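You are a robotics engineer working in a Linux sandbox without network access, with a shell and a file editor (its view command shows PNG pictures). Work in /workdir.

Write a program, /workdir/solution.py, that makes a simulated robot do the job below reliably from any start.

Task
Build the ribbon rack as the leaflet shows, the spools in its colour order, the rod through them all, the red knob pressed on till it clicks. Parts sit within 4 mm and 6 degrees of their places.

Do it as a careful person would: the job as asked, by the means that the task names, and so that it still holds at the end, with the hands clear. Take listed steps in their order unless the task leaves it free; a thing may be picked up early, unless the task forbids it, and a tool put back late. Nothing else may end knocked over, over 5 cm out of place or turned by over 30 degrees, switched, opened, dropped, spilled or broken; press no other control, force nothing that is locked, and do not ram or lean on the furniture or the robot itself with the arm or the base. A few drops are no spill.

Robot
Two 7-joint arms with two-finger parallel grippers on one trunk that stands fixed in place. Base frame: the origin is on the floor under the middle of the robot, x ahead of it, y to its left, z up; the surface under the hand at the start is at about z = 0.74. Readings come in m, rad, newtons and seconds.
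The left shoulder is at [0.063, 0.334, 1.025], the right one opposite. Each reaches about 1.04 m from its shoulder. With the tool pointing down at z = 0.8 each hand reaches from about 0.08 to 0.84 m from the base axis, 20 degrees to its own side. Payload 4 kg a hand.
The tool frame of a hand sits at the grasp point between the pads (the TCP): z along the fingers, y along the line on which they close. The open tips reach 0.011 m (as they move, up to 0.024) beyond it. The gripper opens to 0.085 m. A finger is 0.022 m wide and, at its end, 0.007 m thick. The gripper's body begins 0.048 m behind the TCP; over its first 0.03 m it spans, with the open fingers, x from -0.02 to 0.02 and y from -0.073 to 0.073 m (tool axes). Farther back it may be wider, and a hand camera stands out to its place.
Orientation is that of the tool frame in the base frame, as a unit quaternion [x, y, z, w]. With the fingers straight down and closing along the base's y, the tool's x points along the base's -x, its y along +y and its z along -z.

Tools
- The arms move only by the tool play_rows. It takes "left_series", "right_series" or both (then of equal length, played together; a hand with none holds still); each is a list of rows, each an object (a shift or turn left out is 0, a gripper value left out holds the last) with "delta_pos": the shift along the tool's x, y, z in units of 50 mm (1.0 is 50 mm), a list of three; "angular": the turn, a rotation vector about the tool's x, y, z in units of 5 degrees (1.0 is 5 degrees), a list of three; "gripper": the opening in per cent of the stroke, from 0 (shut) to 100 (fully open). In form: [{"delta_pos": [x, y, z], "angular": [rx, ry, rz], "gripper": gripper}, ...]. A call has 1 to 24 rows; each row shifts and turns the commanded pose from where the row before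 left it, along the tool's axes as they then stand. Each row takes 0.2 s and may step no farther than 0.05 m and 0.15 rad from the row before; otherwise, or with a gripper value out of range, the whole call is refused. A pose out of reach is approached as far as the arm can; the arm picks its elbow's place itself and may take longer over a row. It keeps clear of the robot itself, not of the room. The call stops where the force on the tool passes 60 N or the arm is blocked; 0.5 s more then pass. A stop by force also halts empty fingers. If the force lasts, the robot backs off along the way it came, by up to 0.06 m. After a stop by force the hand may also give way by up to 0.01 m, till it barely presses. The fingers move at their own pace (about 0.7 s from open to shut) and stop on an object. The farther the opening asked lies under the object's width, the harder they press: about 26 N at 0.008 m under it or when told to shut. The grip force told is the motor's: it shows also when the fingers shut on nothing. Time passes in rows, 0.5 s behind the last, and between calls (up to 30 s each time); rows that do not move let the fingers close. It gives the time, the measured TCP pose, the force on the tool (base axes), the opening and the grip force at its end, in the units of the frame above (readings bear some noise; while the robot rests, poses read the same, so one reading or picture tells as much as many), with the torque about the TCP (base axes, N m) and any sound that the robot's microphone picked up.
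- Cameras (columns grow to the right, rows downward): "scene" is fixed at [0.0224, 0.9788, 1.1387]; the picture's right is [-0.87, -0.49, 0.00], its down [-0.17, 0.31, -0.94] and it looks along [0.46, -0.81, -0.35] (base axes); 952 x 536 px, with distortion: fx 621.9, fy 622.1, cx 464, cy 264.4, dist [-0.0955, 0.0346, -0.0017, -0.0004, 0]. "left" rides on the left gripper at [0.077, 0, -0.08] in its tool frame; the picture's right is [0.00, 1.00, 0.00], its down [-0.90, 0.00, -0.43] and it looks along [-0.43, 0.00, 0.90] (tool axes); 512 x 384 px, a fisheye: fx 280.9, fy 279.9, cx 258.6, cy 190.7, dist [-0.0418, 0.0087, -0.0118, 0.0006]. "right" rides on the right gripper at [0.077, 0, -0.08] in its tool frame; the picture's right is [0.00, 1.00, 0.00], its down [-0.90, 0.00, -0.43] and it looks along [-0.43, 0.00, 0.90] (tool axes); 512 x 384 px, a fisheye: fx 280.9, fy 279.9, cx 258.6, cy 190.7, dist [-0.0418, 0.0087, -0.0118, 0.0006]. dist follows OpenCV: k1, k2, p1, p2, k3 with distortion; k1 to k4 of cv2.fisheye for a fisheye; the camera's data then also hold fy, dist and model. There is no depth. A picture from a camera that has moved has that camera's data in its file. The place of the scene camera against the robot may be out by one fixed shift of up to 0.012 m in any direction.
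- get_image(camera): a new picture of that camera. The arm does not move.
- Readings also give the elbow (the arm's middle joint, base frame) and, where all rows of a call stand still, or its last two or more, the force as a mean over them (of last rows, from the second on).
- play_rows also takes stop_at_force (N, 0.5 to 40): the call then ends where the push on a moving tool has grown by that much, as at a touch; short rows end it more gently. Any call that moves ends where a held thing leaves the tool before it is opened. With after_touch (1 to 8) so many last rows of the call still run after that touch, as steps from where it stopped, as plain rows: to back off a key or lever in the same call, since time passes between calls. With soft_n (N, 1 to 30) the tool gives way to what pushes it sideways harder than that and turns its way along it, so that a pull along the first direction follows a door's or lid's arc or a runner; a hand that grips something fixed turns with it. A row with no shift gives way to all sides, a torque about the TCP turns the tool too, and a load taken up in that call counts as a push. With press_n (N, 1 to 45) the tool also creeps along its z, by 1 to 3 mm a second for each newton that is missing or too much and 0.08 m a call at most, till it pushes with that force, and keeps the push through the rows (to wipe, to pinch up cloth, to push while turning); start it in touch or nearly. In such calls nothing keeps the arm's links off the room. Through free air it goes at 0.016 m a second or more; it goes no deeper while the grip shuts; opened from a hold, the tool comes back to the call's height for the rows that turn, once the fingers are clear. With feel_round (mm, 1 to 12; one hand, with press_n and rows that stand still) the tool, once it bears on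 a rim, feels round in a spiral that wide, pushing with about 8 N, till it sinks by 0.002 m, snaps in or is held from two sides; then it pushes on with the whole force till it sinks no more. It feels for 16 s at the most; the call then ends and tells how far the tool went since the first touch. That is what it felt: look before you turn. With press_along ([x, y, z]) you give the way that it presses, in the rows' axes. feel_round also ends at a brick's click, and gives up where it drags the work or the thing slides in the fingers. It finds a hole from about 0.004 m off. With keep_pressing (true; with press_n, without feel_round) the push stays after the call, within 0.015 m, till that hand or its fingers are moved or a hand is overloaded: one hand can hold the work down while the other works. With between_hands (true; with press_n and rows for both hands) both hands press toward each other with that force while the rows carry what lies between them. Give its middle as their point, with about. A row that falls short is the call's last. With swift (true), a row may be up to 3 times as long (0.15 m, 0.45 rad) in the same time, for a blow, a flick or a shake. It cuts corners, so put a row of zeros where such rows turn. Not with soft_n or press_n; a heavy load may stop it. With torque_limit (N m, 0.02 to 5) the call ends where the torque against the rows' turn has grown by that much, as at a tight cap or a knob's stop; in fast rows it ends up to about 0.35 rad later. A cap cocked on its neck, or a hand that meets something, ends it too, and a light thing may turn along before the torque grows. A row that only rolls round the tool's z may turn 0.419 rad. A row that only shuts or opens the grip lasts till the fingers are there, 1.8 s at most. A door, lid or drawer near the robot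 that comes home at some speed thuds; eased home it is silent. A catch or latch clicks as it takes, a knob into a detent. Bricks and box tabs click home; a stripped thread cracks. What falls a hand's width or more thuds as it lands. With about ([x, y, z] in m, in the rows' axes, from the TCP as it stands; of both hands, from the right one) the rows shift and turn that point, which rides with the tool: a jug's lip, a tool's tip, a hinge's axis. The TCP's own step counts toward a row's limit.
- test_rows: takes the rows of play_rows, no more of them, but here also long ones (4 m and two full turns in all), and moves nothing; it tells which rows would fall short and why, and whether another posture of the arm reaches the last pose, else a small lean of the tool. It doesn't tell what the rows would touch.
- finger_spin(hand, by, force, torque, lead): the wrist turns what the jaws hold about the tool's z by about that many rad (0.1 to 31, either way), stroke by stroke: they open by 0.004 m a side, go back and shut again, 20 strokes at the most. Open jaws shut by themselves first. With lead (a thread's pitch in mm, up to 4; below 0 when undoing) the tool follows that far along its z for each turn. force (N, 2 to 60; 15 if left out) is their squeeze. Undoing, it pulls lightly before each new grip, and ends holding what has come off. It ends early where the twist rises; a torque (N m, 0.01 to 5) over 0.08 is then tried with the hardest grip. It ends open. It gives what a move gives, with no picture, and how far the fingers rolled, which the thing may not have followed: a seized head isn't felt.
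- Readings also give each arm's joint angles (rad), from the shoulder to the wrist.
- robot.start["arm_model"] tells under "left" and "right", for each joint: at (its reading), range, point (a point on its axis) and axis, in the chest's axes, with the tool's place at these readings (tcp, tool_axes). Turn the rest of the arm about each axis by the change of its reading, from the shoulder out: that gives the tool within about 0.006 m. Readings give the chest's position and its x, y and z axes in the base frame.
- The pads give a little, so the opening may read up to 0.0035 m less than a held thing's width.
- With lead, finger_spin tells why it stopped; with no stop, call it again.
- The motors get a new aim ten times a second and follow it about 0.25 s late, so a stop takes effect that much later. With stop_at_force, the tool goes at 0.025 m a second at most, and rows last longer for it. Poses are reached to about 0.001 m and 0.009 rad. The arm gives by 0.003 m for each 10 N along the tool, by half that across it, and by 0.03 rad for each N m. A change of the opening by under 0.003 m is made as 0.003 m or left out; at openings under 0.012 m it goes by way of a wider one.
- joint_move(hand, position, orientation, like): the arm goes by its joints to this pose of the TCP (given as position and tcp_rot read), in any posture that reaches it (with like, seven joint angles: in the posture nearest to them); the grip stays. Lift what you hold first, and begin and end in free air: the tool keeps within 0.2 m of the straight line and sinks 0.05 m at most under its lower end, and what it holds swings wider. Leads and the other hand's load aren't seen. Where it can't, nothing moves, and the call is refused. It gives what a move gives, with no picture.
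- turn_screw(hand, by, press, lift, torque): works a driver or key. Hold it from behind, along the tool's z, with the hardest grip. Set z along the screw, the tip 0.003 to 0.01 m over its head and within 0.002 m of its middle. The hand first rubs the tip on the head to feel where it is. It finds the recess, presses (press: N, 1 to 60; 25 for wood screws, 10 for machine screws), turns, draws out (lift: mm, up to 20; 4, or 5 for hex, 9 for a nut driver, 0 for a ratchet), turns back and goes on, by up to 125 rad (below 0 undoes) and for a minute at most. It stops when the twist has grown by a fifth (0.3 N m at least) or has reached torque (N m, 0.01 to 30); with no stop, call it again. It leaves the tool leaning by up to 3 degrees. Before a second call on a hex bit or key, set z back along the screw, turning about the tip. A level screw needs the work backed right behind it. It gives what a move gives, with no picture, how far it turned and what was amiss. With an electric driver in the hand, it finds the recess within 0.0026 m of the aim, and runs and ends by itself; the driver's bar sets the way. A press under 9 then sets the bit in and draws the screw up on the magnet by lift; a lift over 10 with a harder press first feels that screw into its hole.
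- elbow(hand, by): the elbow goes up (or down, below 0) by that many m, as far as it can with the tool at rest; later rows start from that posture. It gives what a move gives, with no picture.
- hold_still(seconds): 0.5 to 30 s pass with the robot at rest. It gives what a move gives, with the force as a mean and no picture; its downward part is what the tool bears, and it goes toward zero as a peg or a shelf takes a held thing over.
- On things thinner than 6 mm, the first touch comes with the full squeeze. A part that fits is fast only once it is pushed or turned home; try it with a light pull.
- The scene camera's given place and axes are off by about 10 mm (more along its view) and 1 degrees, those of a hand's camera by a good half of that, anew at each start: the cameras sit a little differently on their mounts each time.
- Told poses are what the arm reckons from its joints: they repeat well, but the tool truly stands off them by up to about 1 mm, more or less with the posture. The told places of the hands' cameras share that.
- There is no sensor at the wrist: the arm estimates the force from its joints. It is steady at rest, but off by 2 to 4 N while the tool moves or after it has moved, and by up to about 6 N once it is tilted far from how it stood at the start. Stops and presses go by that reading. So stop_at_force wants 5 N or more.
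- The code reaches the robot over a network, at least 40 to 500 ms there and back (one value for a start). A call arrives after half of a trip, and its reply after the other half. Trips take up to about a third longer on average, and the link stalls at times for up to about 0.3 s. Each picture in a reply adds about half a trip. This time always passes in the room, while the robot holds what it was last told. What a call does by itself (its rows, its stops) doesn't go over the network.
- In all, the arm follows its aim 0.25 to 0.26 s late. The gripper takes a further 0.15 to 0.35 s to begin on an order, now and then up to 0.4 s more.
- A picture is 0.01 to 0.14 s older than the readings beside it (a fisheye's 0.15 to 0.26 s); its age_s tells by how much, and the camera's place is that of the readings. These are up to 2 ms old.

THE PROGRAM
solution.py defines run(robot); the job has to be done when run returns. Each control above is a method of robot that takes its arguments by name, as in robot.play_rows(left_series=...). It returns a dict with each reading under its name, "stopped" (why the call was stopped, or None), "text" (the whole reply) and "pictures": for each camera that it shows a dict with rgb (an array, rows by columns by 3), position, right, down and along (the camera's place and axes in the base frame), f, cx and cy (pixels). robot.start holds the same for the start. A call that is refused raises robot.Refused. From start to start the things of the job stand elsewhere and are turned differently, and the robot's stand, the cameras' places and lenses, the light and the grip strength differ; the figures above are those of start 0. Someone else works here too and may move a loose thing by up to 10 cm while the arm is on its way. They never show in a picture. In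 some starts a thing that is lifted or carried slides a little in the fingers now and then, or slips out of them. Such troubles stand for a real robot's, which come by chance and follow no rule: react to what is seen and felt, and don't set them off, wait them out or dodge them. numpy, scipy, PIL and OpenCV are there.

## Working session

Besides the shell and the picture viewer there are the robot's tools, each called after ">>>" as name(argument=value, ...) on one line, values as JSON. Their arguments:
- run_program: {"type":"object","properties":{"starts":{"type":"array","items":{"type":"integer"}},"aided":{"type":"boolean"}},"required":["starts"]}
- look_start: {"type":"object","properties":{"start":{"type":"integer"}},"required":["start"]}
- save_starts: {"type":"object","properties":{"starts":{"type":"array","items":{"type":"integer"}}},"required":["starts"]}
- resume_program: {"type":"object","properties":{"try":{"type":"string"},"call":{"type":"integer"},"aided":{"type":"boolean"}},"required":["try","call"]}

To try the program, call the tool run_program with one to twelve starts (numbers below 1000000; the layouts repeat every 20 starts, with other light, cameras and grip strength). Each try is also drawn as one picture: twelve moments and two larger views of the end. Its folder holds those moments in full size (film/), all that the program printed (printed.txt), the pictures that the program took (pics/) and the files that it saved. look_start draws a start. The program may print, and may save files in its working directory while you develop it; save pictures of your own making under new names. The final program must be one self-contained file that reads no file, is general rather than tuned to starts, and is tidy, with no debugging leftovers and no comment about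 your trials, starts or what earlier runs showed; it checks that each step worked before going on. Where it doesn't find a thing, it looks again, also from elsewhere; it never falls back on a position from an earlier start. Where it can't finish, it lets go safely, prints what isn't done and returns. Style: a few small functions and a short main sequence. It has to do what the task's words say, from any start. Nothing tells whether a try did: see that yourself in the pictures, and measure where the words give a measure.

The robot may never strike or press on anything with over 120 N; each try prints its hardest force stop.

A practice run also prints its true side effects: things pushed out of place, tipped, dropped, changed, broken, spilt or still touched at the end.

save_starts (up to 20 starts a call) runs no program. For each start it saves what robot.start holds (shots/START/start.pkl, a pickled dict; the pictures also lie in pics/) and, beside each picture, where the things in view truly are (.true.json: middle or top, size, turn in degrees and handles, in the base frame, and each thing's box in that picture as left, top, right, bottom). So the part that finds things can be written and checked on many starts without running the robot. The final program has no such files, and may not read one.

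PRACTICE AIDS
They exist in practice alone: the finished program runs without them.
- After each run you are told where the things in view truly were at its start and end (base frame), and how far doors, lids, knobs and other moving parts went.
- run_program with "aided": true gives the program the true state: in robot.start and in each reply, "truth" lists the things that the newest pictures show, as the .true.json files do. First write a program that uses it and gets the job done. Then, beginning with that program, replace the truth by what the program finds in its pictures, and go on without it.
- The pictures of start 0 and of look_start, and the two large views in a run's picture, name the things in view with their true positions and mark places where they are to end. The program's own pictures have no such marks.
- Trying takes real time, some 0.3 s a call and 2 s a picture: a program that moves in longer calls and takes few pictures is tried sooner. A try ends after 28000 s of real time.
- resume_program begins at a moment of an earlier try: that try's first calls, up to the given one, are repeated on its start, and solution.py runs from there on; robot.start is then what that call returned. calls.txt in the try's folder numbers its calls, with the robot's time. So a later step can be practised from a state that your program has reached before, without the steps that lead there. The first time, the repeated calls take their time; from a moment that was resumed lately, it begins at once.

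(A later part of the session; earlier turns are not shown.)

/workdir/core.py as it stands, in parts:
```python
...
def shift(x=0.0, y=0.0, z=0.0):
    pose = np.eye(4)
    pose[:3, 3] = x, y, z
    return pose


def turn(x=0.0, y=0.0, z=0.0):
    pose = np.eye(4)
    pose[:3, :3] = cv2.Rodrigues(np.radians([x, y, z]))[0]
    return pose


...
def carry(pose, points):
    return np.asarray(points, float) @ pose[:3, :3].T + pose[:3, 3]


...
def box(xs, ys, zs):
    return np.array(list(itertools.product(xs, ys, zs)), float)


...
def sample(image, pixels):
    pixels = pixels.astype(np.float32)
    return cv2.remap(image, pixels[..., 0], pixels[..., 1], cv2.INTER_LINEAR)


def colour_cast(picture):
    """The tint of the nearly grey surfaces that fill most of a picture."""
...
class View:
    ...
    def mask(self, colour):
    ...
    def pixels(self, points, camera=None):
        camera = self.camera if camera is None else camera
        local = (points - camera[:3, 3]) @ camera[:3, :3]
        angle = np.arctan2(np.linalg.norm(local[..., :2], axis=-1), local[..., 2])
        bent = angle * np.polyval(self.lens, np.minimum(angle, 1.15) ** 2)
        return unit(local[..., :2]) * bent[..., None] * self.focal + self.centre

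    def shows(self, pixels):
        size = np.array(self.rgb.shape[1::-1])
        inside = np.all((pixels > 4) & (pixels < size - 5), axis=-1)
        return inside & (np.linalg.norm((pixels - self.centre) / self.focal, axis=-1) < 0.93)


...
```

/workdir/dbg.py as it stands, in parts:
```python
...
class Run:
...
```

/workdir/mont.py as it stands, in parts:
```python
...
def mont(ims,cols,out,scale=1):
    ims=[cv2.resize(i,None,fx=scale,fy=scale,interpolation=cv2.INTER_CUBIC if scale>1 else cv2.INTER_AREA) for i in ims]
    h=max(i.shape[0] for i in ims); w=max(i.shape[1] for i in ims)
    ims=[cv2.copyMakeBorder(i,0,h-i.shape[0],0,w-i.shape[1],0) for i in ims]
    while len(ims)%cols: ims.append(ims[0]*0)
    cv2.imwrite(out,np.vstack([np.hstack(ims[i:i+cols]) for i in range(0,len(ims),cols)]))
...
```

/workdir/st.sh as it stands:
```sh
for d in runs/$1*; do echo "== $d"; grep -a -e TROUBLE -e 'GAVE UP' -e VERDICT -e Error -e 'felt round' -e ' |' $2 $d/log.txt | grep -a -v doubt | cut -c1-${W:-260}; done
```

>>> run_program(starts=[68,69,70,71,72,73,74,75,76,77], aided=true)

```text
start 68: the program ran to its end; ended at 945 s after 607 calls; force stops 0; side effects: none; picture: runs/029_start68/film.png
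truly, at the start (base frame, m): ribbon rack base middle [0.438, 0.07, 0.754], turned -94.0 degrees; rack end middle [0.472, 0.413, 0.784], turned -86.0 degrees; guide bar middle [0.384, 0.357, 0.757], turned -86.0 degrees; rack end middle [0.479, 0.314, 0.784], turned -86.0 degrees; guide bar middle [0.34, 0.354, 0.757], turned -86.0 degrees; pink ribbon spool middle [0.365, -0.188, 0.775], turned 179.0 degrees; orange ribbon spool middle [0.466, -0.129, 0.775], turned 179.0 degrees; yellow ribbon spool middle [0.464, -0.249, 0.775], turned 179.0 degrees; green ribbon spool middle [0.366, -0.128, 0.775], turned 179.0 degrees; blue ribbon spool middle [0.363, -0.308, 0.775], turned 179.0 degrees; purple ribbon spool middle [0.465, -0.189, 0.775], turned 179.0 degrees; spool rod middle [0.292, 0.351, 0.764], turned -100.0 degrees; red end knob middle [0.3, -0.157, 0.765], turned 90.0 degrees; white ribbon spool middle [0.364, -0.248, 0.775], turned 179.0 degrees; ribbon spool board middle [0.394, -0.218, 0.75], turned -91.0 degrees; ribbon rack leaflet middle [0.717, 0.09, 0.873], turned -104.0 degrees
truly, at the end (base frame, m): ribbon rack base middle [0.437, 0.069, 0.754], turned -93.0 degrees; rack end middle [0.431, -0.027, 0.78], turned -93.0 degrees; guide bar middle [0.486, 0.065, 0.773], turned 87.0 degrees; rack end middle [0.443, 0.165, 0.78], turned -93.0 degrees; guide bar middle [0.388, 0.072, 0.773], turned -93.0 degrees; pink ribbon spool middle [0.442, 0.142, 0.783], turned 177.0 degrees; orange ribbon spool middle [0.441, 0.114, 0.783], turned 177.0 degrees; yellow ribbon spool middle [0.439, 0.085, 0.783], turned 176.0 degrees; green ribbon spool middle [0.437, 0.056, 0.783], turned 176.0 degrees; blue ribbon spool middle [0.435, 0.027, 0.783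], turned 176.0 degrees; purple ribbon spool middle [0.433, -0.003, 0.783], turned 177.0 degrees; spool rod middle [0.437, 0.074, 0.783], turned -3.0 degrees; red end knob middle [0.43, -0.045, 0.783], turned 176.0 degrees; white ribbon spool middle [0.362, -0.248, 0.775], turned -1.0 degrees; rack parts board middle [0.403, 0.363, 0.75], turned -86.0 degrees; ribbon spool board middle [0.394, -0.218, 0.75], turned -91.0 degrees

start 69: the program ran to its end; ended at 1035 s after 622 calls; force stops 0; side effects: none; picture: runs/029_start69/film.png
truly, at the start (base frame, m): ribbon rack base middle [0.436, 0.039, 0.754], turned -96.0 degrees; rack end middle [0.465, 0.389, 0.784], turned -89.0 degrees; guide bar middle [0.374, 0.337, 0.757], turned -89.0 degrees; rack end middle [0.467, 0.289, 0.784], turned -89.0 degrees; guide bar middle [0.33, 0.335, 0.757], turned -89.0 degrees; pink ribbon spool middle [0.369, -0.246, 0.775], turned 175.0 degrees; orange ribbon spool middle [0.474, -0.195, 0.775], turned 175.0 degrees; yellow ribbon spool middle [0.464, -0.314, 0.775], turned 175.0 degrees; green ribbon spool middle [0.375, -0.186, 0.775], turned 175.0 degrees; blue ribbon spool middle [0.359, -0.365, 0.775], turned 175.0 degrees; purple ribbon spool middle [0.469, -0.254, 0.775], turned 175.0 degrees; spool rod middle [0.282, 0.334, 0.764], turned -103.0 degrees; red end knob middle [0.306, -0.21, 0.765], turned 85.0 degrees; white ribbon spool middle [0.364, -0.305, 0.775], turned 175.0 degrees; ribbon spool board middle [0.396, -0.278, 0.75], turned -95.0 degrees; ribbon rack leaflet middle [0.706, 0.01, 0.873], turned -84.0 degrees
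truly, at the end (base frame, m): ribbon rack base middle [0.436, 0.039, 0.754], turned -96.0 degrees; rack end middle [0.446, 0.134, 0.78], turned -96.0 degrees; guide bar middle [0.485, 0.032, 0.773], turned 84.0 degrees; rack end middle [0.425, -0.057, 0.78], turned -96.0 degrees; guide bar middle [0.387, 0.043, 0.773], turned 84.0 degrees; pink ribbon spool middle [0.445, 0.111, 0.783], turned 174.0 degrees; orange ribbon spool middle [0.441, 0.083, 0.783], turned 174.0 degrees; yellow ribbon spool middle [0.438, 0.054, 0.783], turned 174.0 degrees; green ribbon spool middle [0.435, 0.025, 0.783], turned 174.0 degrees; blue ribbon spool middle [0.43, -0.003, 0.783], turned -6.0 degrees; purple ribbon spool middle [0.429, -0.033, 0.783], turned 174.0 degrees; spool rod middle [0.436, 0.043, 0.783], turned -6.0 degrees; red end knob middle [0.423, -0.076, 0.783], turned -6.0 degrees; white ribbon spool middle [0.361, -0.305, 0.775], turned -5.0 degrees; ribbon spool board middle [0.395, -0.278, 0.75], turned -95.0 degrees; rack parts board middle [0.392, 0.337, 0.75], turned -89.0 degrees

start 70: the program ran to its end; ended at 759 s after 490 calls; force stops 0; side effects: none; picture: runs/029_start70/film.png
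truly, at the start (base frame, m): ribbon rack base middle [0.421, 0.11, 0.754], turned -105.0 degrees; rack end middle [0.468, 0.452, 0.784], turned -91.0 degrees; guide bar middle [0.375, 0.404, 0.757], turned -91.0 degrees; rack end middle [0.466, 0.352, 0.784], turned -91.0 degrees; guide bar middle [0.331, 0.405, 0.757], turned -91.0 degrees; pink ribbon spool middle [0.349, -0.183, 0.775], turned -157.0 degrees; orange ribbon spool middle [0.418, -0.089, 0.775], turned -157.0 degrees; yellow ribbon spool middle [0.465, -0.2, 0.775], turned -157.0 degrees; green ribbon spool middle [0.326, -0.128, 0.775], turned -157.0 degrees; blue ribbon spool middle [0.396, -0.294, 0.775], turned -157.0 degrees; purple ribbon spool middle [0.441, -0.144, 0.775], turned -157.0 degrees; spool rod middle [0.283, 0.406, 0.764], turned -105.0 degrees; red end knob middle [0.277, -0.182, 0.765], turned 113.0 degrees; ribbon rack leaflet middle [0.71, 0.11, 0.873], turned -96.0 degrees; white ribbon spool middle [0.373, -0.239, 0.775], turned -157.0 degrees; rack parts board middle [0.395, 0.404, 0.75], turned -91.0 degrees
truly, at the end (base frame, m): ribbon rack base middle [0.42, 0.109, 0.754], turned -105.0 degrees; rack end middle [0.444, 0.201, 0.78], turned -105.0 degrees; guide bar middle [0.373, 0.121, 0.773], turned -105.0 degrees; rack end middle [0.396, 0.016, 0.78], turned -105.0 degrees; guide bar middle [0.467, 0.095, 0.773], turned -105.0 degrees; pink ribbon spool middle [0.44, 0.18, 0.783], turned 165.0 degrees; orange ribbon spool middle [0.432, 0.152, 0.783], turned 165.0 degrees; yellow ribbon spool middle [0.423, 0.124, 0.783], turned -15.0 degrees; green ribbon spool middle [0.418, 0.096, 0.783], turned 165.0 degrees; blue ribbon spool middle [0.409, 0.068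, 0.783], turned -15.0 degrees; purple ribbon spool middle [0.403, 0.039, 0.783], turned 165.0 degrees; spool rod middle [0.421, 0.113, 0.783], turned -14.0 degrees; red end knob middle [0.391, -0.002, 0.783], turned 165.0 degrees; white ribbon spool middle [0.371, -0.239, 0.775], turned 23.0 degrees; rack parts board middle [0.395, 0.404, 0.75], turned -91.0 degrees; ribbon spool board middle [0.388, -0.2, 0.75], turned -67.0 degrees

start 71: the program ran to its end; ended at 911 s after 569 calls; force stops 0; side effects: none; picture: runs/029_start71/film.png
truly, at the start (base frame, m): ribbon rack base middle [0.44, 0.072, 0.754], turned -87.0 degrees; rack end middle [0.482, 0.415, 0.784], turned -91.0 degrees; guide bar middle [0.389, 0.365, 0.757], turned -91.0 degrees; rack end middle [0.481, 0.315, 0.784], turned -91.0 degrees; guide bar middle [0.345, 0.366, 0.757], turned -91.0 degrees; pink ribbon spool middle [0.352, -0.202, 0.775], turned -166.0 degrees; orange ribbon spool middle [0.435, -0.12, 0.775], turned -166.0 degrees; yellow ribbon spool middle [0.463, -0.237, 0.775], turned -166.0 degrees; green ribbon spool middle [0.337, -0.144, 0.775], turned -166.0 degrees; blue ribbon spool middle [0.38, -0.319, 0.775], turned -166.0 degrees; purple ribbon spool middle [0.449, -0.178, 0.775], turned -166.0 degrees; spool rod middle [0.297, 0.366, 0.764], turned -105.0 degrees; red end knob middle [0.281, -0.189, 0.765], turned 104.0 degrees; white ribbon spool middle [0.366, -0.26, 0.775], turned -166.0 degrees; ribbon spool board middle [0.387, -0.224, 0.75], turned -76.0 degrees; ribbon rack leaflet middle [0.733, 0.077, 0.873], turned -85.0 degrees
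truly, at the end (base frame, m): ribbon rack base middle [0.44, 0.073, 0.754], turned -87.0 degrees; rack end middle [0.444, -0.023, 0.78], turned 93.0 degrees; guide bar middle [0.391, 0.069, 0.773], turned -87.0 degrees; rack end middle [0.435, 0.169, 0.78], turned -87.0 degrees; guide bar middle [0.489, 0.074, 0.773], turned -87.0 degrees; pink ribbon spool middle [0.437, 0.146, 0.783], turned -177.0 degrees; orange ribbon spool middle [0.438, 0.117, 0.783], turned -177.0 degrees; yellow ribbon spool middle [0.438, 0.088, 0.783], turned 3.0 degrees; green ribbon spool middle [0.441, 0.059, 0.783], turned -177.0 degrees; blue ribbon spool middle [0.441, 0.03, 0.783], turned 3.0 degrees; purple ribbon spool middle [0.444, 0.001, 0.783], turned -177.0 degrees; spool rod middle [0.438, 0.077, 0.783], turned 3.0 degrees; red end knob middle [0.444, -0.042, 0.783], turned -177.0 degrees; white ribbon spool middle [0.366, -0.26, 0.775], turned -166.0 degrees; rack parts board middle [0.408, 0.365, 0.75], turned -91.0 degrees; ribbon spool board middle [0.388, -0.224, 0.75], turned -76.0 degrees

start 72: the program ran to its end; ended at 1300 s after 651 calls; force stops 0; side effects: none; picture: runs/029_start72/film.png
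truly, at the start (base frame, m): ribbon rack base middle [0.472, 0.133, 0.754], turned -80.0 degrees; rack end middle [0.525, 0.48, 0.784], turned -91.0 degrees; guide bar middle [0.432, 0.431, 0.757], turned -91.0 degrees; rack end middle [0.524, 0.38, 0.784], turned -91.0 degrees; guide bar middle [0.388, 0.432, 0.757], turned -91.0 degrees; pink ribbon spool middle [0.402, -0.171, 0.775], turned -166.0 degrees; orange ribbon spool middle [0.484, -0.088, 0.775], turned -166.0 degrees; yellow ribbon spool middle [0.514, -0.205, 0.775], turned -166.0 degrees; green ribbon spool middle [0.387, -0.113, 0.775], turned -166.0 degrees; blue ribbon spool middle [0.431, -0.287, 0.775], turned -166.0 degrees; purple ribbon spool middle [0.499, -0.147, 0.775], turned -166.0 degrees; spool rod middle [0.34, 0.433, 0.764], turned -105.0 degrees; red end knob middle [0.331, -0.158, 0.765], turned 105.0 degrees; white ribbon spool middle [0.417, -0.229, 0.775], turned -166.0 degrees; ribbon rack leaflet middle [0.758, 0.115, 0.873], turned -94.0 degrees; ribbon spool board middle [0.438, -0.193, 0.75], turned -76.0 degrees
truly, at the end (base frame, m): ribbon rack base middle [0.472, 0.133, 0.754], turned -80.0 degrees; rack end middle [0.525, 0.48, 0.784], turned -91.0 degrees; guide bar middle [0.432, 0.431, 0.757], turned -91.0 degrees; rack end middle [0.479, 0.066, 0.796], turned -81.0 degrees; guide bar middle [0.388, 0.432, 0.757], turned -91.0 degrees; pink ribbon spool middle [0.402, -0.171, 0.775], turned -166.0 degrees; orange ribbon spool middle [0.484, -0.088, 0.775], turned -166.0 degrees; yellow ribbon spool middle [0.514, -0.205, 0.775], turned -166.0 degrees; green ribbon spool middle [0.387, -0.113, 0.775], turned -166.0 degrees; blue ribbon spool middle [0.431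, -0.287, 0.775], turned -166.0 degrees; purple ribbon spool middle [0.499, -0.147, 0.775], turned -166.0 degrees; spool rod middle [0.34, 0.433, 0.764], turned -169.0 degrees; red end knob middle [0.331, -0.158, 0.765], turned 105.0 degrees; white ribbon spool middle [0.417, -0.229, 0.775], turned -166.0 degrees; rack parts board middle [0.452, 0.431, 0.75], turned -91.0 degrees; ribbon spool board middle [0.438, -0.193, 0.75], turned -76.0 degrees
Stopped: stopped in row 5 (right hand): the arm was blocked (upper arm on something outside); the commanded pose is now the measured one
Not fitted: right end, left end, pink spool, orange spool, yellow spool, green spool, blue spool, purple spool, far bar, near bar, rod, knob

start 73: the program ran to its end; ended at 851 s after 525 calls; force stops 0; side effects: none; picture: runs/029_start73/film.png
truly, at the start (base frame, m): ribbon rack base middle [0.541, 0.064, 0.754], turned -99.0 degrees; rack end middle [0.565, 0.444, 0.784], turned -85.0 degrees; guide bar middle [0.478, 0.386, 0.757], turned -85.0 degrees; rack end middle [0.574, 0.345, 0.784], turned -85.0 degrees; guide bar middle [0.434, 0.382, 0.757], turned -85.0 degrees; pink ribbon spool middle [0.466, -0.2, 0.775], turned 159.0 degrees; orange ribbon spool middle [0.581, -0.18, 0.775], turned 159.0 degrees; yellow ribbon spool middle [0.538, -0.292, 0.775], turned 159.0 degrees; green ribbon spool middle [0.488, -0.144, 0.775], turned 159.0 degrees; blue ribbon spool middle [0.424, -0.313, 0.775], turned 159.0 degrees; purple ribbon spool middle [0.56, -0.236, 0.775], turned 159.0 degrees; spool rod middle [0.386, 0.378, 0.764], turned -99.0 degrees; red end knob middle [0.416, -0.149, 0.765], turned 70.0 degrees; white ribbon spool middle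 [0.445, -0.256, 0.775], turned 159.0 degrees; ribbon spool board middle [0.483, -0.239, 0.75], turned -111.0 degrees; rack parts board middle [0.498, 0.388, 0.75], turned -85.0 degrees
truly, at the end (base frame, m): ribbon rack base middle [0.541, 0.065, 0.754], turned -100.0 degrees; rack end middle [0.557, 0.16, 0.78], turned -100.0 degrees; guide bar middle [0.589, 0.056, 0.773], turned -99.0 degrees; rack end middle [0.525, -0.03, 0.78], turned 80.0 degrees; guide bar middle [0.493, 0.072, 0.773], turned -100.0 degrees; pink ribbon spool middle [0.554, 0.138, 0.783], turned 170.0 degrees; orange ribbon spool middle [0.549, 0.109, 0.783], turned 170.0 degrees; yellow ribbon spool middle [0.545, 0.08, 0.782], turned 170.0 degrees; green ribbon spool middle [0.54, 0.052, 0.783], turned 170.0 degrees; blue ribbon spool middle [0.534, 0.022, 0.782], turned 170.0 degrees; purple ribbon spool middle [0.53, -0.007, 0.783], turned 170.0 degrees; spool rod middle [0.542, 0.069, 0.783], turned 170.0 degrees; red end knob middle [0.522, -0.048, 0.783], turned 170.0 degrees; white ribbon spool middle [0.443, -0.256, 0.775], turned -21.0 degrees; ribbon spool board middle [0.483, -0.239, 0.75], turned -111.0 degrees; rack parts board middle [0.495, 0.388, 0.75], turned -84.0 degrees

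start 74: the program ran to its end; ended at 206 s after 114 calls; force stops 0; side effects: none; picture: runs/029_start74/film.png
truly, at the start (base frame, m): ribbon rack base middle [0.445, 0.062, 0.754], turned -93.0 degrees; rack end middle [0.47, 0.437, 0.784], turned -79.0 degrees; guide bar middle [0.389, 0.37, 0.757], turned -79.0 degrees; rack end middle [0.489, 0.339, 0.784], turned -79.0 degrees; guide bar middle [0.346, 0.362, 0.757], turned -79.0 degrees; pink ribbon spool middle [0.38, -0.2, 0.775], turned 167.0 degrees; orange ribbon spool middle [0.491, -0.164, 0.775], turned 167.0 degrees; yellow ribbon spool middle [0.465, -0.281, 0.775], turned 167.0 degrees; green ribbon spool middle [0.393, -0.142, 0.775], turned 167.0 degrees; blue ribbon spool middle [0.354, -0.317, 0.775], turned 167.0 degrees; purple ribbon spool middle [0.478, -0.222, 0.775], turned 167.0 degrees; spool rod middle [0.298, 0.353, 0.764], turned -93.0 degrees; red end knob middle [0.323, -0.156, 0.765], turned 78.0 degrees; ribbon rack leaflet middle [0.708, 0.074, 0.873], turned -91.0 degrees; white ribbon spool middle [0.367, -0.259, 0.775], turned 167.0 degrees; ribbon spool board middle [0.402, -0.236, 0.75], turned -103.0 degrees
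truly, at the end (base frame, m): ribbon rack base middle [0.445, 0.062, 0.754], turned -93.0 degrees; rack end middle [0.47, 0.437, 0.784], turned -79.0 degrees; guide bar middle [0.389, 0.37, 0.757], turned -79.0 degrees; rack end middle [0.489, 0.339, 0.784], turned -79.0 degrees; guide bar middle [0.346, 0.362, 0.757], turned -79.0 degrees; pink ribbon spool middle [0.38, -0.2, 0.775], turned 167.0 degrees; orange ribbon spool middle [0.491, -0.164, 0.775], turned 167.0 degrees; yellow ribbon spool middle [0.465, -0.281, 0.775], turned 167.0 degrees; green ribbon spool middle [0.393, -0.142, 0.775], turned 167.0 degrees; blue ribbon spool middle [0.354, -0.317, 0.775], turned 167.0 degrees; purple ribbon spool middle [0.478, -0.222, 0.775], turned 167.0 degrees; spool rod middle [0.298, 0.353, 0.764], turned -93.0 degrees; red end knob middle [0.323, -0.156, 0.765], turned 78.0 degrees; white ribbon spool middle [0.367, -0.259, 0.775], turned 167.0 degrees; rack parts board middle [0.408, 0.374, 0.75], turned -79.0 degrees; ribbon spool board middle [0.402, -0.236, 0.75], turned -103.0 degrees
Stopped: the pictures of the base do not agree
Not fitted: right end, left end, pink spool, orange spool, yellow spool, green spool, blue spool, purple spool, far bar, near bar, rod, knob

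start 75: the program ran to its end; ended at 892 s after 487 calls; force stops 0; side effects: none; picture: runs/029_start75/film.png
truly, at the start (base frame, m): ribbon rack base middle [0.425, 0.107, 0.754], turned -95.0 degrees; rack end middle [0.473, 0.467, 0.784], turned -88.0 degrees; guide bar middle [0.383, 0.414, 0.757], turned -88.0 degrees; rack end middle [0.477, 0.367, 0.784], turned -88.0 degrees; guide bar middle [0.339, 0.413, 0.757], turned -88.0 degrees; pink ribbon spool middle [0.355, -0.148, 0.775], turned 165.0 degrees; orange ribbon spool middle [0.468, -0.117, 0.775], turned 165.0 degrees; yellow ribbon spool middle [0.436, -0.233, 0.775], turned 165.0 degrees; green ribbon spool middle [0.371, -0.091, 0.775], turned 165.0 degrees; blue ribbon spool middle [0.324, -0.264, 0.775], turned 165.0 degrees; purple ribbon spool middle [0.452, -0.175, 0.775], turned 165.0 degrees; spool rod middle [0.291, 0.411, 0.764], turned -102.0 degrees; red end knob middle [0.3, -0.102, 0.765], turned 75.0 degrees; ribbon rack leaflet middle [0.697, 0.129, 0.873], turned -81.0 degrees; white ribbon spool middle [0.34, -0.206, 0.775], turned 165.0 degrees; ribbon spool board middle [0.376, -0.185, 0.75], turned -105.0 degrees
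truly, at the end (base frame, m): ribbon rack base middle [0.424, 0.104, 0.754], turned -95.0 degrees; rack end middle [0.432, 0.199, 0.78], turned -95.0 degrees; guide bar middle [0.472, 0.099, 0.773], turned -95.0 degrees; rack end middle [0.416, 0.008, 0.78], turned -95.0 degrees; guide bar middle [0.375, 0.107, 0.773], turned -95.0 degrees; pink ribbon spool middle [0.431, 0.177, 0.783], turned 175.0 degrees; orange ribbon spool middle [0.428, 0.148, 0.783], turned 175.0 degrees; yellow ribbon spool middle [0.426, 0.119, 0.783], turned 175.0 degrees; green ribbon spool middle [0.423, 0.089, 0.783], turned 175.0 degrees; blue ribbon spool middle [0.42, 0.06, 0.783], turned 175.0 degrees; purple ribbon spool middle [0.418, 0.032, 0.783], turned 175.0 degrees; spool rod middle [0.424, 0.108, 0.783], turned 175.0 degrees; red end knob middle [0.414, -0.011, 0.783], turned 175.0 degrees; rack parts board middle [0.404, 0.414, 0.75], turned -88.0 degrees; white ribbon spool middle [0.34, -0.207, 0.775], turned 165.0 degrees; ribbon spool board middle [0.377, -0.185, 0.75], turned -105.0 degrees

start 76: the program ran to its end; ended at 1110 s after 620 calls; force stops 0; side effects: none; picture: runs/029_start76/film.png
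truly, at the start (base frame, m): ribbon rack base middle [0.488, 0.011, 0.754], turned -87.0 degrees; rack end middle [0.499, 0.409, 0.784], turned -67.0 degrees; guide bar middle [0.433, 0.327, 0.757], turned -67.0 degrees; rack end middle [0.538, 0.317, 0.784], turned -67.0 degrees; guide bar middle [0.393, 0.31, 0.757], turned -67.0 degrees; pink ribbon spool middle [0.39, -0.277, 0.775], turned -160.0 degrees; orange ribbon spool middle [0.463, -0.187, 0.775], turned -160.0 degrees; yellow ribbon spool middle [0.505, -0.299, 0.775], turned -160.0 degrees; green ribbon spool middle [0.37, -0.221, 0.775], turned -160.0 degrees; blue ribbon spool middle [0.432, -0.39, 0.775], turned -160.0 degrees; purple ribbon spool middle [0.484, -0.243, 0.775], turned -160.0 degrees; spool rod middle [0.349, 0.291, 0.764], turned -81.0 degrees; red end knob middle [0.318, -0.272, 0.765], turned 111.0 degrees; white ribbon spool middle [0.411, -0.334, 0.775], turned -160.0 degrees; ribbon spool board middle [0.428, -0.296, 0.75], turned -70.0 degrees; ribbon rack leaflet middle [0.757, 0.018, 0.873], turned -91.0 degrees
truly, at the end (base frame, m): ribbon rack base middle [0.487, 0.008, 0.754], turned -87.0 degrees; rack end middle [0.483, 0.104, 0.78], turned -87.0 degrees; guide bar middle [0.536, 0.011, 0.773], turned 93.0 degrees; rack end middle [0.491, -0.087, 0.78], turned 93.0 degrees; guide bar middle [0.438, 0.007, 0.773], turned 93.0 degrees; pink ribbon spool middle [0.484, 0.081, 0.783], turned 3.0 degrees; orange ribbon spool middle [0.486, 0.053, 0.783], turned -177.0 degrees; yellow ribbon spool middle [0.486, 0.022, 0.783], turned 3.0 degrees; green ribbon spool middle [0.487, -0.005, 0.783], turned 3.0 degrees; blue ribbon spool middle [0.488, -0.035, 0.783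], turned 3.0 degrees; purple ribbon spool middle [0.49, -0.065, 0.783], turned 3.0 degrees; spool rod middle [0.487, 0.013, 0.783], turned -177.0 degrees; red end knob middle [0.493, -0.106, 0.783], turned -177.0 degrees; white ribbon spool middle [0.409, -0.334, 0.775], turned 20.0 degrees; rack parts board middle [0.45, 0.334, 0.75], turned -67.0 degrees; ribbon spool board middle [0.427, -0.296, 0.75], turned -70.0 degrees

start 77: the program ran to its end; ended at 905 s after 549 calls; force stops 0; side effects: none; picture: runs/029_start77/film.png
truly, at the start (base frame, m): ribbon rack base middle [0.541, 0.056, 0.754], turned -78.0 degrees; rack end middle [0.574, 0.407, 0.784], turned -97.0 degrees; guide bar middle [0.476, 0.369, 0.757], turned -97.0 degrees; rack end middle [0.561, 0.308, 0.784], turned -97.0 degrees; guide bar middle [0.432, 0.375, 0.757], turned -97.0 degrees; pink ribbon spool middle [0.444, -0.216, 0.775], turned -178.0 degrees; orange ribbon spool middle [0.542, -0.152, 0.775], turned -178.0 degrees; yellow ribbon spool middle [0.547, -0.272, 0.775], turned -178.0 degrees; green ribbon spool middle [0.442, -0.156, 0.775], turned -178.0 degrees; blue ribbon spool middle [0.449, -0.336, 0.775], turned -178.0 degrees; purple ribbon spool middle [0.544, -0.212, 0.775], turned -178.0 degrees; spool rod middle [0.385, 0.381, 0.764], turned -112.0 degrees; red end knob middle [0.377, -0.189, 0.765], turned 93.0 degrees; white ribbon spool middle [0.447, -0.276, 0.775], turned -178.0 degrees; ribbon spool board middle [0.475, -0.245, 0.75], turned -88.0 degrees; rack parts board middle [0.496, 0.367, 0.75], turned -97.0 degrees
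truly, at the end (base frame, m): ribbon rack base middle [0.54, 0.056, 0.754], turned -78.0 degrees; rack end middle [0.52, 0.149, 0.78], turned -78.0 degrees; guide bar middle [0.493, 0.045, 0.773], turned -78.0 degrees; rack end middle [0.56, -0.039, 0.78], turned -78.0 degrees; guide bar middle [0.588, 0.065, 0.773], turned -78.0 degrees; pink ribbon spool middle [0.526, 0.128, 0.783], turned -168.0 degrees; orange ribbon spool middle [0.531, 0.099, 0.783], turned -168.0 degrees; yellow ribbon spool middle [0.538, 0.071, 0.783], turned -168.0 degrees; green ribbon spool middle [0.544, 0.043, 0.783], turned -168.0 degrees; blue ribbon spool middle [0.548, 0.014, 0.783], turned 12.0 degrees; purple ribbon spool middle [0.556, -0.015, 0.783], turned -168.0 degrees; spool rod middle [0.539, 0.06, 0.783], turned -168.0 degrees; red end knob middle [0.564, -0.057, 0.783], turned 12.0 degrees; white ribbon spool middle [0.445, -0.276, 0.775], turned 2.0 degrees; rack parts board middle [0.494, 0.367, 0.75], turned -98.0 degrees; ribbon spool board middle [0.474, -0.245, 0.75], turned -88.0 degrees
```

```bash
cd /workdir && W=150 sh st.sh 029 | grep -v VERDICT; cut -c1-200 runs/029_start74/log.txt | head -12; grep -a blocked runs/029_start72/trace.txt | cut -c1-200
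```

```text
== runs/029_start68
#46 p17 TROUBLE fit_part right end it slipped out of the fingers |
#298 p73 TROUBLE fit_part far bar it slipped out of the fingers |guide bar [417, 360, 748] y-85.0 t90
#319 p79 TROUBLE fit_part far bar the fingers did not close on it |guide bar [415, 363, 748] y-81.0 t90
#368 p90 TROUBLE fit_part far bar it slipped out of the fingers |guide bar [298, 70, 751] y-89.0 t0
#510 p129 TROUBLE fit_part knob FORCED DROP 0.92 |red end kno [385, -59, 752] y-7.0 t0
== runs/029_start69
#291 p64 TROUBLE fit_part far bar it slipped out of the fingers |
#375 p86 TROUBLE fit_part rod FORCED DROP 0.97 |spool rod [477, 287, 763] y5.0 t93
#450 p102 TROUBLE fit_part rod it cannot be taken the right way |spool rod [295, 39, 750] y0.0 t92
#532 p127 TROUBLE fit_part knob FORCED DROP 0.80 |red end kno [377, -201, 759] y179.0 t90
#553 p134 TROUBLE fit_part knob it slipped out of the fingers |red end kno [371, -134, 756] y166.0 t107
== runs/029_start70
#411 p100 TROUBLE fit_part knob FORCED DROP 0.88 |red end kno [351, -27, 753] y-77.0 t90
== runs/029_start71
#49 p18 TROUBLE fit_part right end FORCED DROP 0.87 |rack end [453, -46, 764] y93.0 t108
#141 p39 TROUBLE fit_part left end FORCED DROP 0.79 |rack end [435, 176, 792] y-88.0 t0
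#481 p119 TROUBLE fit_part knob FORCED DROP 0.72 |red end kno [426, -65, 752] y-101.0 t0
== runs/029_start72
#51 p18 TROUBLE fit_part right end FORCED DROP 0.85 |rack end [479, 66, 796] y-81.0 t14
#54 p19 TROUBLE? base again 0.77 230 <472.6 132.6 754.0 h9.77>{ribbon ra [472, 133, 754] y-80.0 t0}
#155 p64 TROUBLE fit_part right end it is nowhere to be seen |rack end [479, 66, 796] y-81.0 t14
#158 p65 TROUBLE? base again 0.77 230 <472.6 132.9 754.0 h9.83>{ribbon ra [472, 133, 754] y-80.0 t0}
#245 p104 TROUBLE fit_part right end it is nowhere to be seen |rack end [479, 66, 796] y-81.0 t14
#247 p105 TROUBLE? base again 0.77 230 <472.7 132.6 754.0 h9.84>{ribbon ra [472, 133, 754] y-80.0 t0}
#333 p144 TROUBLE fit_part right end it is nowhere to be seen |rack end [479, 66, 796] y-81.0 t14
#335 p145 TROUBLE? base again 0.77 230 <472.6 132.7 754.0 h9.85>{ribbon ra [472, 133, 754] y-80.0 t0}
#421 p184 TROUBLE fit_part right end it is nowhere to be seen |rack end [479, 66, 796] y-81.0 t14
#423 p185 TROUBLE? base again 0.77 230 <472.9 132.5 754.0 h9.81>{ribbon ra [472, 133, 754] y-80.0 t0}
#506 p221 TROUBLE fit_part right end it is nowhere to be seen |rack end [479, 66, 796] y-81.0 t14
#508 p222 TROUBLE? base again 0.77 230 <473.0 133.0 754.0 h9.88>{ribbon ra [472, 133, 754] y-80.0 t0}
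#580 p255 TROUBLE fit_part right end it is nowhere to be seen |rack end [479, 66, 796] y-81.0 t14
#583 p256 TROUBLE? base again 0.77 230 <472.8 132.7 754.0 h9.85>{ribbon ra [472, 133, 754] y-80.0 t0}
#648 p285 TROUBLE fit_part right end stopped in row 5 (right hand): the arm was blocked (upper arm on something outside); the commanded pose is now th
== runs/029_start73
#52 p18 TROUBLE fit_part right end FORCED DROP 0.73 |rack end [525, -43, 763] y81.0 t119
#126 p34 TROUBLE fit_part left end FORCED DROP 0.84 |
#440 p111 TROUBLE fit_part knob FORCED DROP 0.66 |red end kno [496, -65, 752] y-57.0 t0
== runs/029_start74
#15 p5 TROUBLE calibrate  the pictures of the base do not agree |
#29 p11 TROUBLE calibrate  the pictures of the base do not agree |
#43 p17 TROUBLE calibrate  the pictures of the base do not agree |
#56 p23 TROUBLE calibrate  the pictures of the base do not agree |
#70 p29 TROUBLE calibrate  the pictures of the base do not agree |
#84 p35 TROUBLE calibrate  the pictures of the base do not agree |
#98 p41 TROUBLE calibrate  the pictures of the base do not agree |
#112 p47 TROUBLE calibrate  the pictures of the base do not agree |
== runs/029_start75
#61 p20 felt round right end [2.89 -2.36 5.26 0.22 -0.35 -0.32]
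#344 p79 TROUBLE fit_part rod FORCED DROP 0.64 |spool rod [410, 372, 755] y176.0 t92
#416 p105 TROUBLE fit_part knob FORCED DROP 0.92 |red end kno [463, -40, 753] y-172.0 t90
== runs/029_start76
#52 p18 TROUBLE fit_part right end FORCED DROP 0.53 |rack end [485, -11, 774] y-69.0 t90
#124 p34 TROUBLE fit_part left end FORCED DROP 0.28 |rack end [480, 132, 778] y-87.0 t0
#246 p60 TROUBLE fit_part yellow spool it slipped out of the fingers |
#480 p120 TROUBLE fit_part knob FORCED DROP 0.71 |spool rod [486, 16, 783] y-177.0 t90; red end kno [335, -177, 753] y-84.0 t90
#534 p129 TROUBLE fit_part knob it did not click on |spool rod [487, 16, 783] y-178.0 t90; red end kno [492, -124, 783] y-1.0 t95
== runs/029_start77
#87 p25 TROUBLE fit_part left end FORCED DROP 0.62 |rack end [512, 206, 749] y-97.0 t85
#110 p31 TROUBLE fit_part left end it slipped out of the fingers |rack end [511, 157, 765] y102.0 t117
#470 p116 TROUBLE fit_part knob FORCED DROP 0.95 |red end kno [704, -98, 753] y-3.0 t90
#3 p0    cand wood 0.34 0.23 [2256 13863 0 0] <440.3 73.8 686.1 h178.50>{ribbon ra [445, 62, 754] y-93.0 t0}
#3 p0    cand wood 0.30 0.23 [4549 14904 0 0] <455.2 61.7 755.2 h-5.34>{ribbon ra [445, 62, 754] y-93.0 t0}
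#3 p0    cand wood 0.30 0.15 [1823 12811 0 0] <444.7 56.6 717.2 h-179.47>{ribbon ra [445, 62, 754] y-93.0 t0}
#3 p0    cand wood 0.33 0.30 [3671 15502 0 0] <439.3 97.3 675.5 h-11.25>{ribbon ra [445, 62, 754] y-93.0 t0}
#3 p0    cand wood 0.18 0.13 [3374 13897 0 0] <437.7 65.4 739.2 h177.55>{ribbon ra [445, 62, 754] y-93.0 t0}
#14 p5 calib right [0.78 3.81 8.15 -0.22 0.27 0.25] [32 117 148 124 113 197] [84 40 74 82 61 33] <444.5 61.4 754.0 h-3.23>{ribbon ra [445, 62, 754] y-93.0 t0}
#15 p5 TROUBLE calibrate  the pictures of the base do not agree |
#17 p6    cand wood 0.21 0.12 [4495 16560 0 0] <456.5 65.2 749.6 h170.69>{ribbon ra [445, 62, 754] y-93.0 t0}
#17 p6    cand wood 0.63 0.54 [2229 15798 0 0] <444.1 58.7 669.5 h-0.45>{ribbon ra [445, 62, 754] y-93.0 t0}
#17 p6    cand wood 0.24 0.08 [1711 14818 0 0] <438.8 54.8 682.6 h-179.67>{ribbon ra [445, 62, 754] y-93.0 t0}
#17 p6    cand wood 0.69 0.66 [2921 16485 0 0] <457.5 59.8 695.1 h-2.37>{ribbon ra [445, 62, 754] y-93.0 t0}
#17 p6    cand wood 0.24 0.14 [111 1825 0 0] <478.6 439.7 764.6 h17.97>{rack end [470, 437, 784] y-79.0 t0}
648 t1296.3 r [498.5 -440 903.7] [0.994, 0.009, 0.0, -0.113] F[1.5, -0.9, -0.7] w0.0853  ['the right upper arm leant on something, up to 55 N', 'hardest press of base, trunk or arm so far: 39 N', 'sto
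```

```bash
cd /workdir && cat > t57.py <<'E'
from t51 import *
R=Run('029_start74'); ims=[]
for p in (0,2,5):
    v=R.v(p); pic=R.S[p][1]['pictures'][R.S[p][0]]; print(colour_cast(pic))
    ims.append(np.uint8(pic['rgb'])[...,::-1]); 
    P=carry(shift(445,62,754)@turn(z=-3),box((-50,-40,40,50),range(-100,100,5),(0,))); px=v.pixels(P); h=sample(v.hsv,px[v.shows(px)][None])[0]; print(np.percentile(h,[5,50,95],axis=0).T, np.median(sample(np.float32(pic['rgb']),px[None])[0],axis=0))
for p in (0,2,5): ims.append(np.uint8(np.dstack([R.v(p).mask('wood')]*3)*255))
R=Run('029_start72')
for p in (20,21,22): ims.append(np.uint8(R.S[p][1]['pictures'][R.S[p][0]]['rgb'])[...,::-1])
mont(ims,3,'v/m.png',1)
for p in range(20,286,12): print(p,R.S[p][2]['right_elbow'],R.S[p][2]['left_elbow'],R.S[p][2]['right_position'])
for p in range(280,287): print(p,R.S[p][2]['right_elbow'],R.S[p][2]['right_joint angles'],R.S[p][2]['right_position'])
E
OMP_NUM_THREADS=1 python t57.py
```

```text
[1.01 1.02 0.97]
[[ 32.97  45.91  56.46]
 [  0.26   0.33   0.44]
 [246.63 253.28 254.12]] [254.19 239.42 165.6 ]
[1.01 1.02 0.97]
[[ 31.23  33.73  47.78]
 [  0.3    0.4    0.52]
 [142.76 251.4  253.77]] [252.36 211.69 143.25]
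[1.01 1.02 0.97]
[[ 31.6   33.47  44.9 ]
 [  0.36   0.47   0.51]
 [168.54 230.4  253.33]] [230.85 183.72 115.58]
20 [0.2801, -0.0959, 1.2971] [0.2131, 0.337, 1.4169] [0.4537, 0.1569, 0.931]
32 [0.2861, -0.1749, 1.3442] [0.2141, 0.3349, 1.4173] [0.4872, 0.0426, 0.9304]
44 [0.3429, -0.1041, 1.239] [0.22, 0.363, 1.4132] [0.6322, 0.237, 0.9304]
56 [0.141, -0.3281, 1.4379] [0.2108, 0.344, 1.4168] [0.3264, -0.1678, 0.9309]
68 [0.3669, -0.3728, 1.309] [0.2059, 0.3571, 1.4181] [0.6303, -0.1656, 0.8995]
80 [0.306, -0.3129, 1.366] [0.214, 0.3862, 1.4128] [0.488, -0.0377, 0.9005]
92 [0.2439, -0.3319, 1.403] [0.255, 0.4699, 1.37] [0.4907, -0.1696, 0.9881]
104 [0.2411, -0.331, 1.4049] [0.1841, 0.5651, 1.3509] [0.4894, -0.1708, 0.9898]
116 [0.3561, -0.1341, 1.2499] [0.2091, 0.4009, 1.4121] [0.5827, 0.1128, 0.9302]
128 [0.2849, -0.1551, 1.3341] [0.2091, 0.4001, 1.412] [0.4229, 0.1122, 0.9293]
140 [0.241, -0.3299, 1.405] [0.3041, 0.4648, 1.3401] [0.4887, -0.1708, 0.9903]
152 [0.3721, -0.1568, 1.2479] [0.1989, 0.3951, 1.4161] [0.6753, 0.1164, 0.9295]
164 [0.2351, -0.2199, 1.3908] [0.2, 0.3949, 1.4159] [0.3254, 0.0419, 0.9311]
176 [0.247, -0.3429, 1.4022] [0.1172, 0.3383, 1.4422] [0.4882, -0.171, 0.9907]
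188 [0.398, -0.3799, 1.27] [0.197, 0.4089, 1.415] [0.6775, -0.1741, 0.9008]
200 [0.2161, -0.5361, 1.3569] [0.1961, 0.423, 1.4121] [0.4874, -0.4571, 0.9004]
212 [0.1091, -0.4769, 1.416] [0.195, 0.43, 1.4109] [0.3282, -0.457, 0.8998]
224 [0.253, -0.354, 1.398] [0.4242, 0.3869, 1.2281] [0.4892, -0.1704, 0.9904]
236 [0.26, -0.3599, 1.394] [0.171, 0.43, 1.418] [0.4909, -0.1698, 0.9896]
248 [0.272, -0.328, 1.388] [0.1949, 0.457, 1.402] [0.4231, -0.0956, 0.9295]
260 [0.268, -0.375, 1.3879] [0.2661, 0.3899, 1.3869] [0.4891, -0.1707, 0.9905]
272 [0.279, -0.06, 1.2618] [0.1881, 0.502, 1.3869] [0.3266, 0.2509, 0.9317]
284 [0.2999, -0.3861, 1.3661] [0.1919, 0.473, 1.3978] [0.487, -0.1663, 0.9299]
280 [0.2777, -0.3869, 1.3799] [-0.22, 0.578, -0.941, 1.506, 0.468, 1.304, -0.768] [0.4899, -0.1699, 0.9899]
281 [0.2851, -0.244, 1.37] [0.398, 0.621, -0.871, 1.63, 0.506, 1.131, -1.395] [0.3262, 0.0411, 0.9304]
282 [0.286, -0.3419, 1.38] [-0.019, 0.579, -0.899, 1.712, 0.499, 1.098, -1.031] [0.4233, -0.0964, 0.9299]
283 [0.1531, -0.4891, 1.4032] [-0.988, 0.466, -1.3, 2.262, 0.307, 0.696, -0.49] [0.3282, -0.2475, 0.8992]
284 [0.2999, -0.3861, 1.3661] [-0.195, 0.637, -0.904, 1.625, 0.536, 1.147, -0.838] [0.487, -0.1663, 0.9299]
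285 [0.321, -0.453, 1.3311] [-0.415, 0.768, -0.86, 1.377, 0.579, 1.26, -0.478] [0.5838, -0.3076, 0.9287]
286 [0.2729, -0.3789, 1.3839] [-0.19, 0.559, -0.887, 1.508, 0.443, 1.292, -0.747] [0.4902, -0.17, 0.9892]
```

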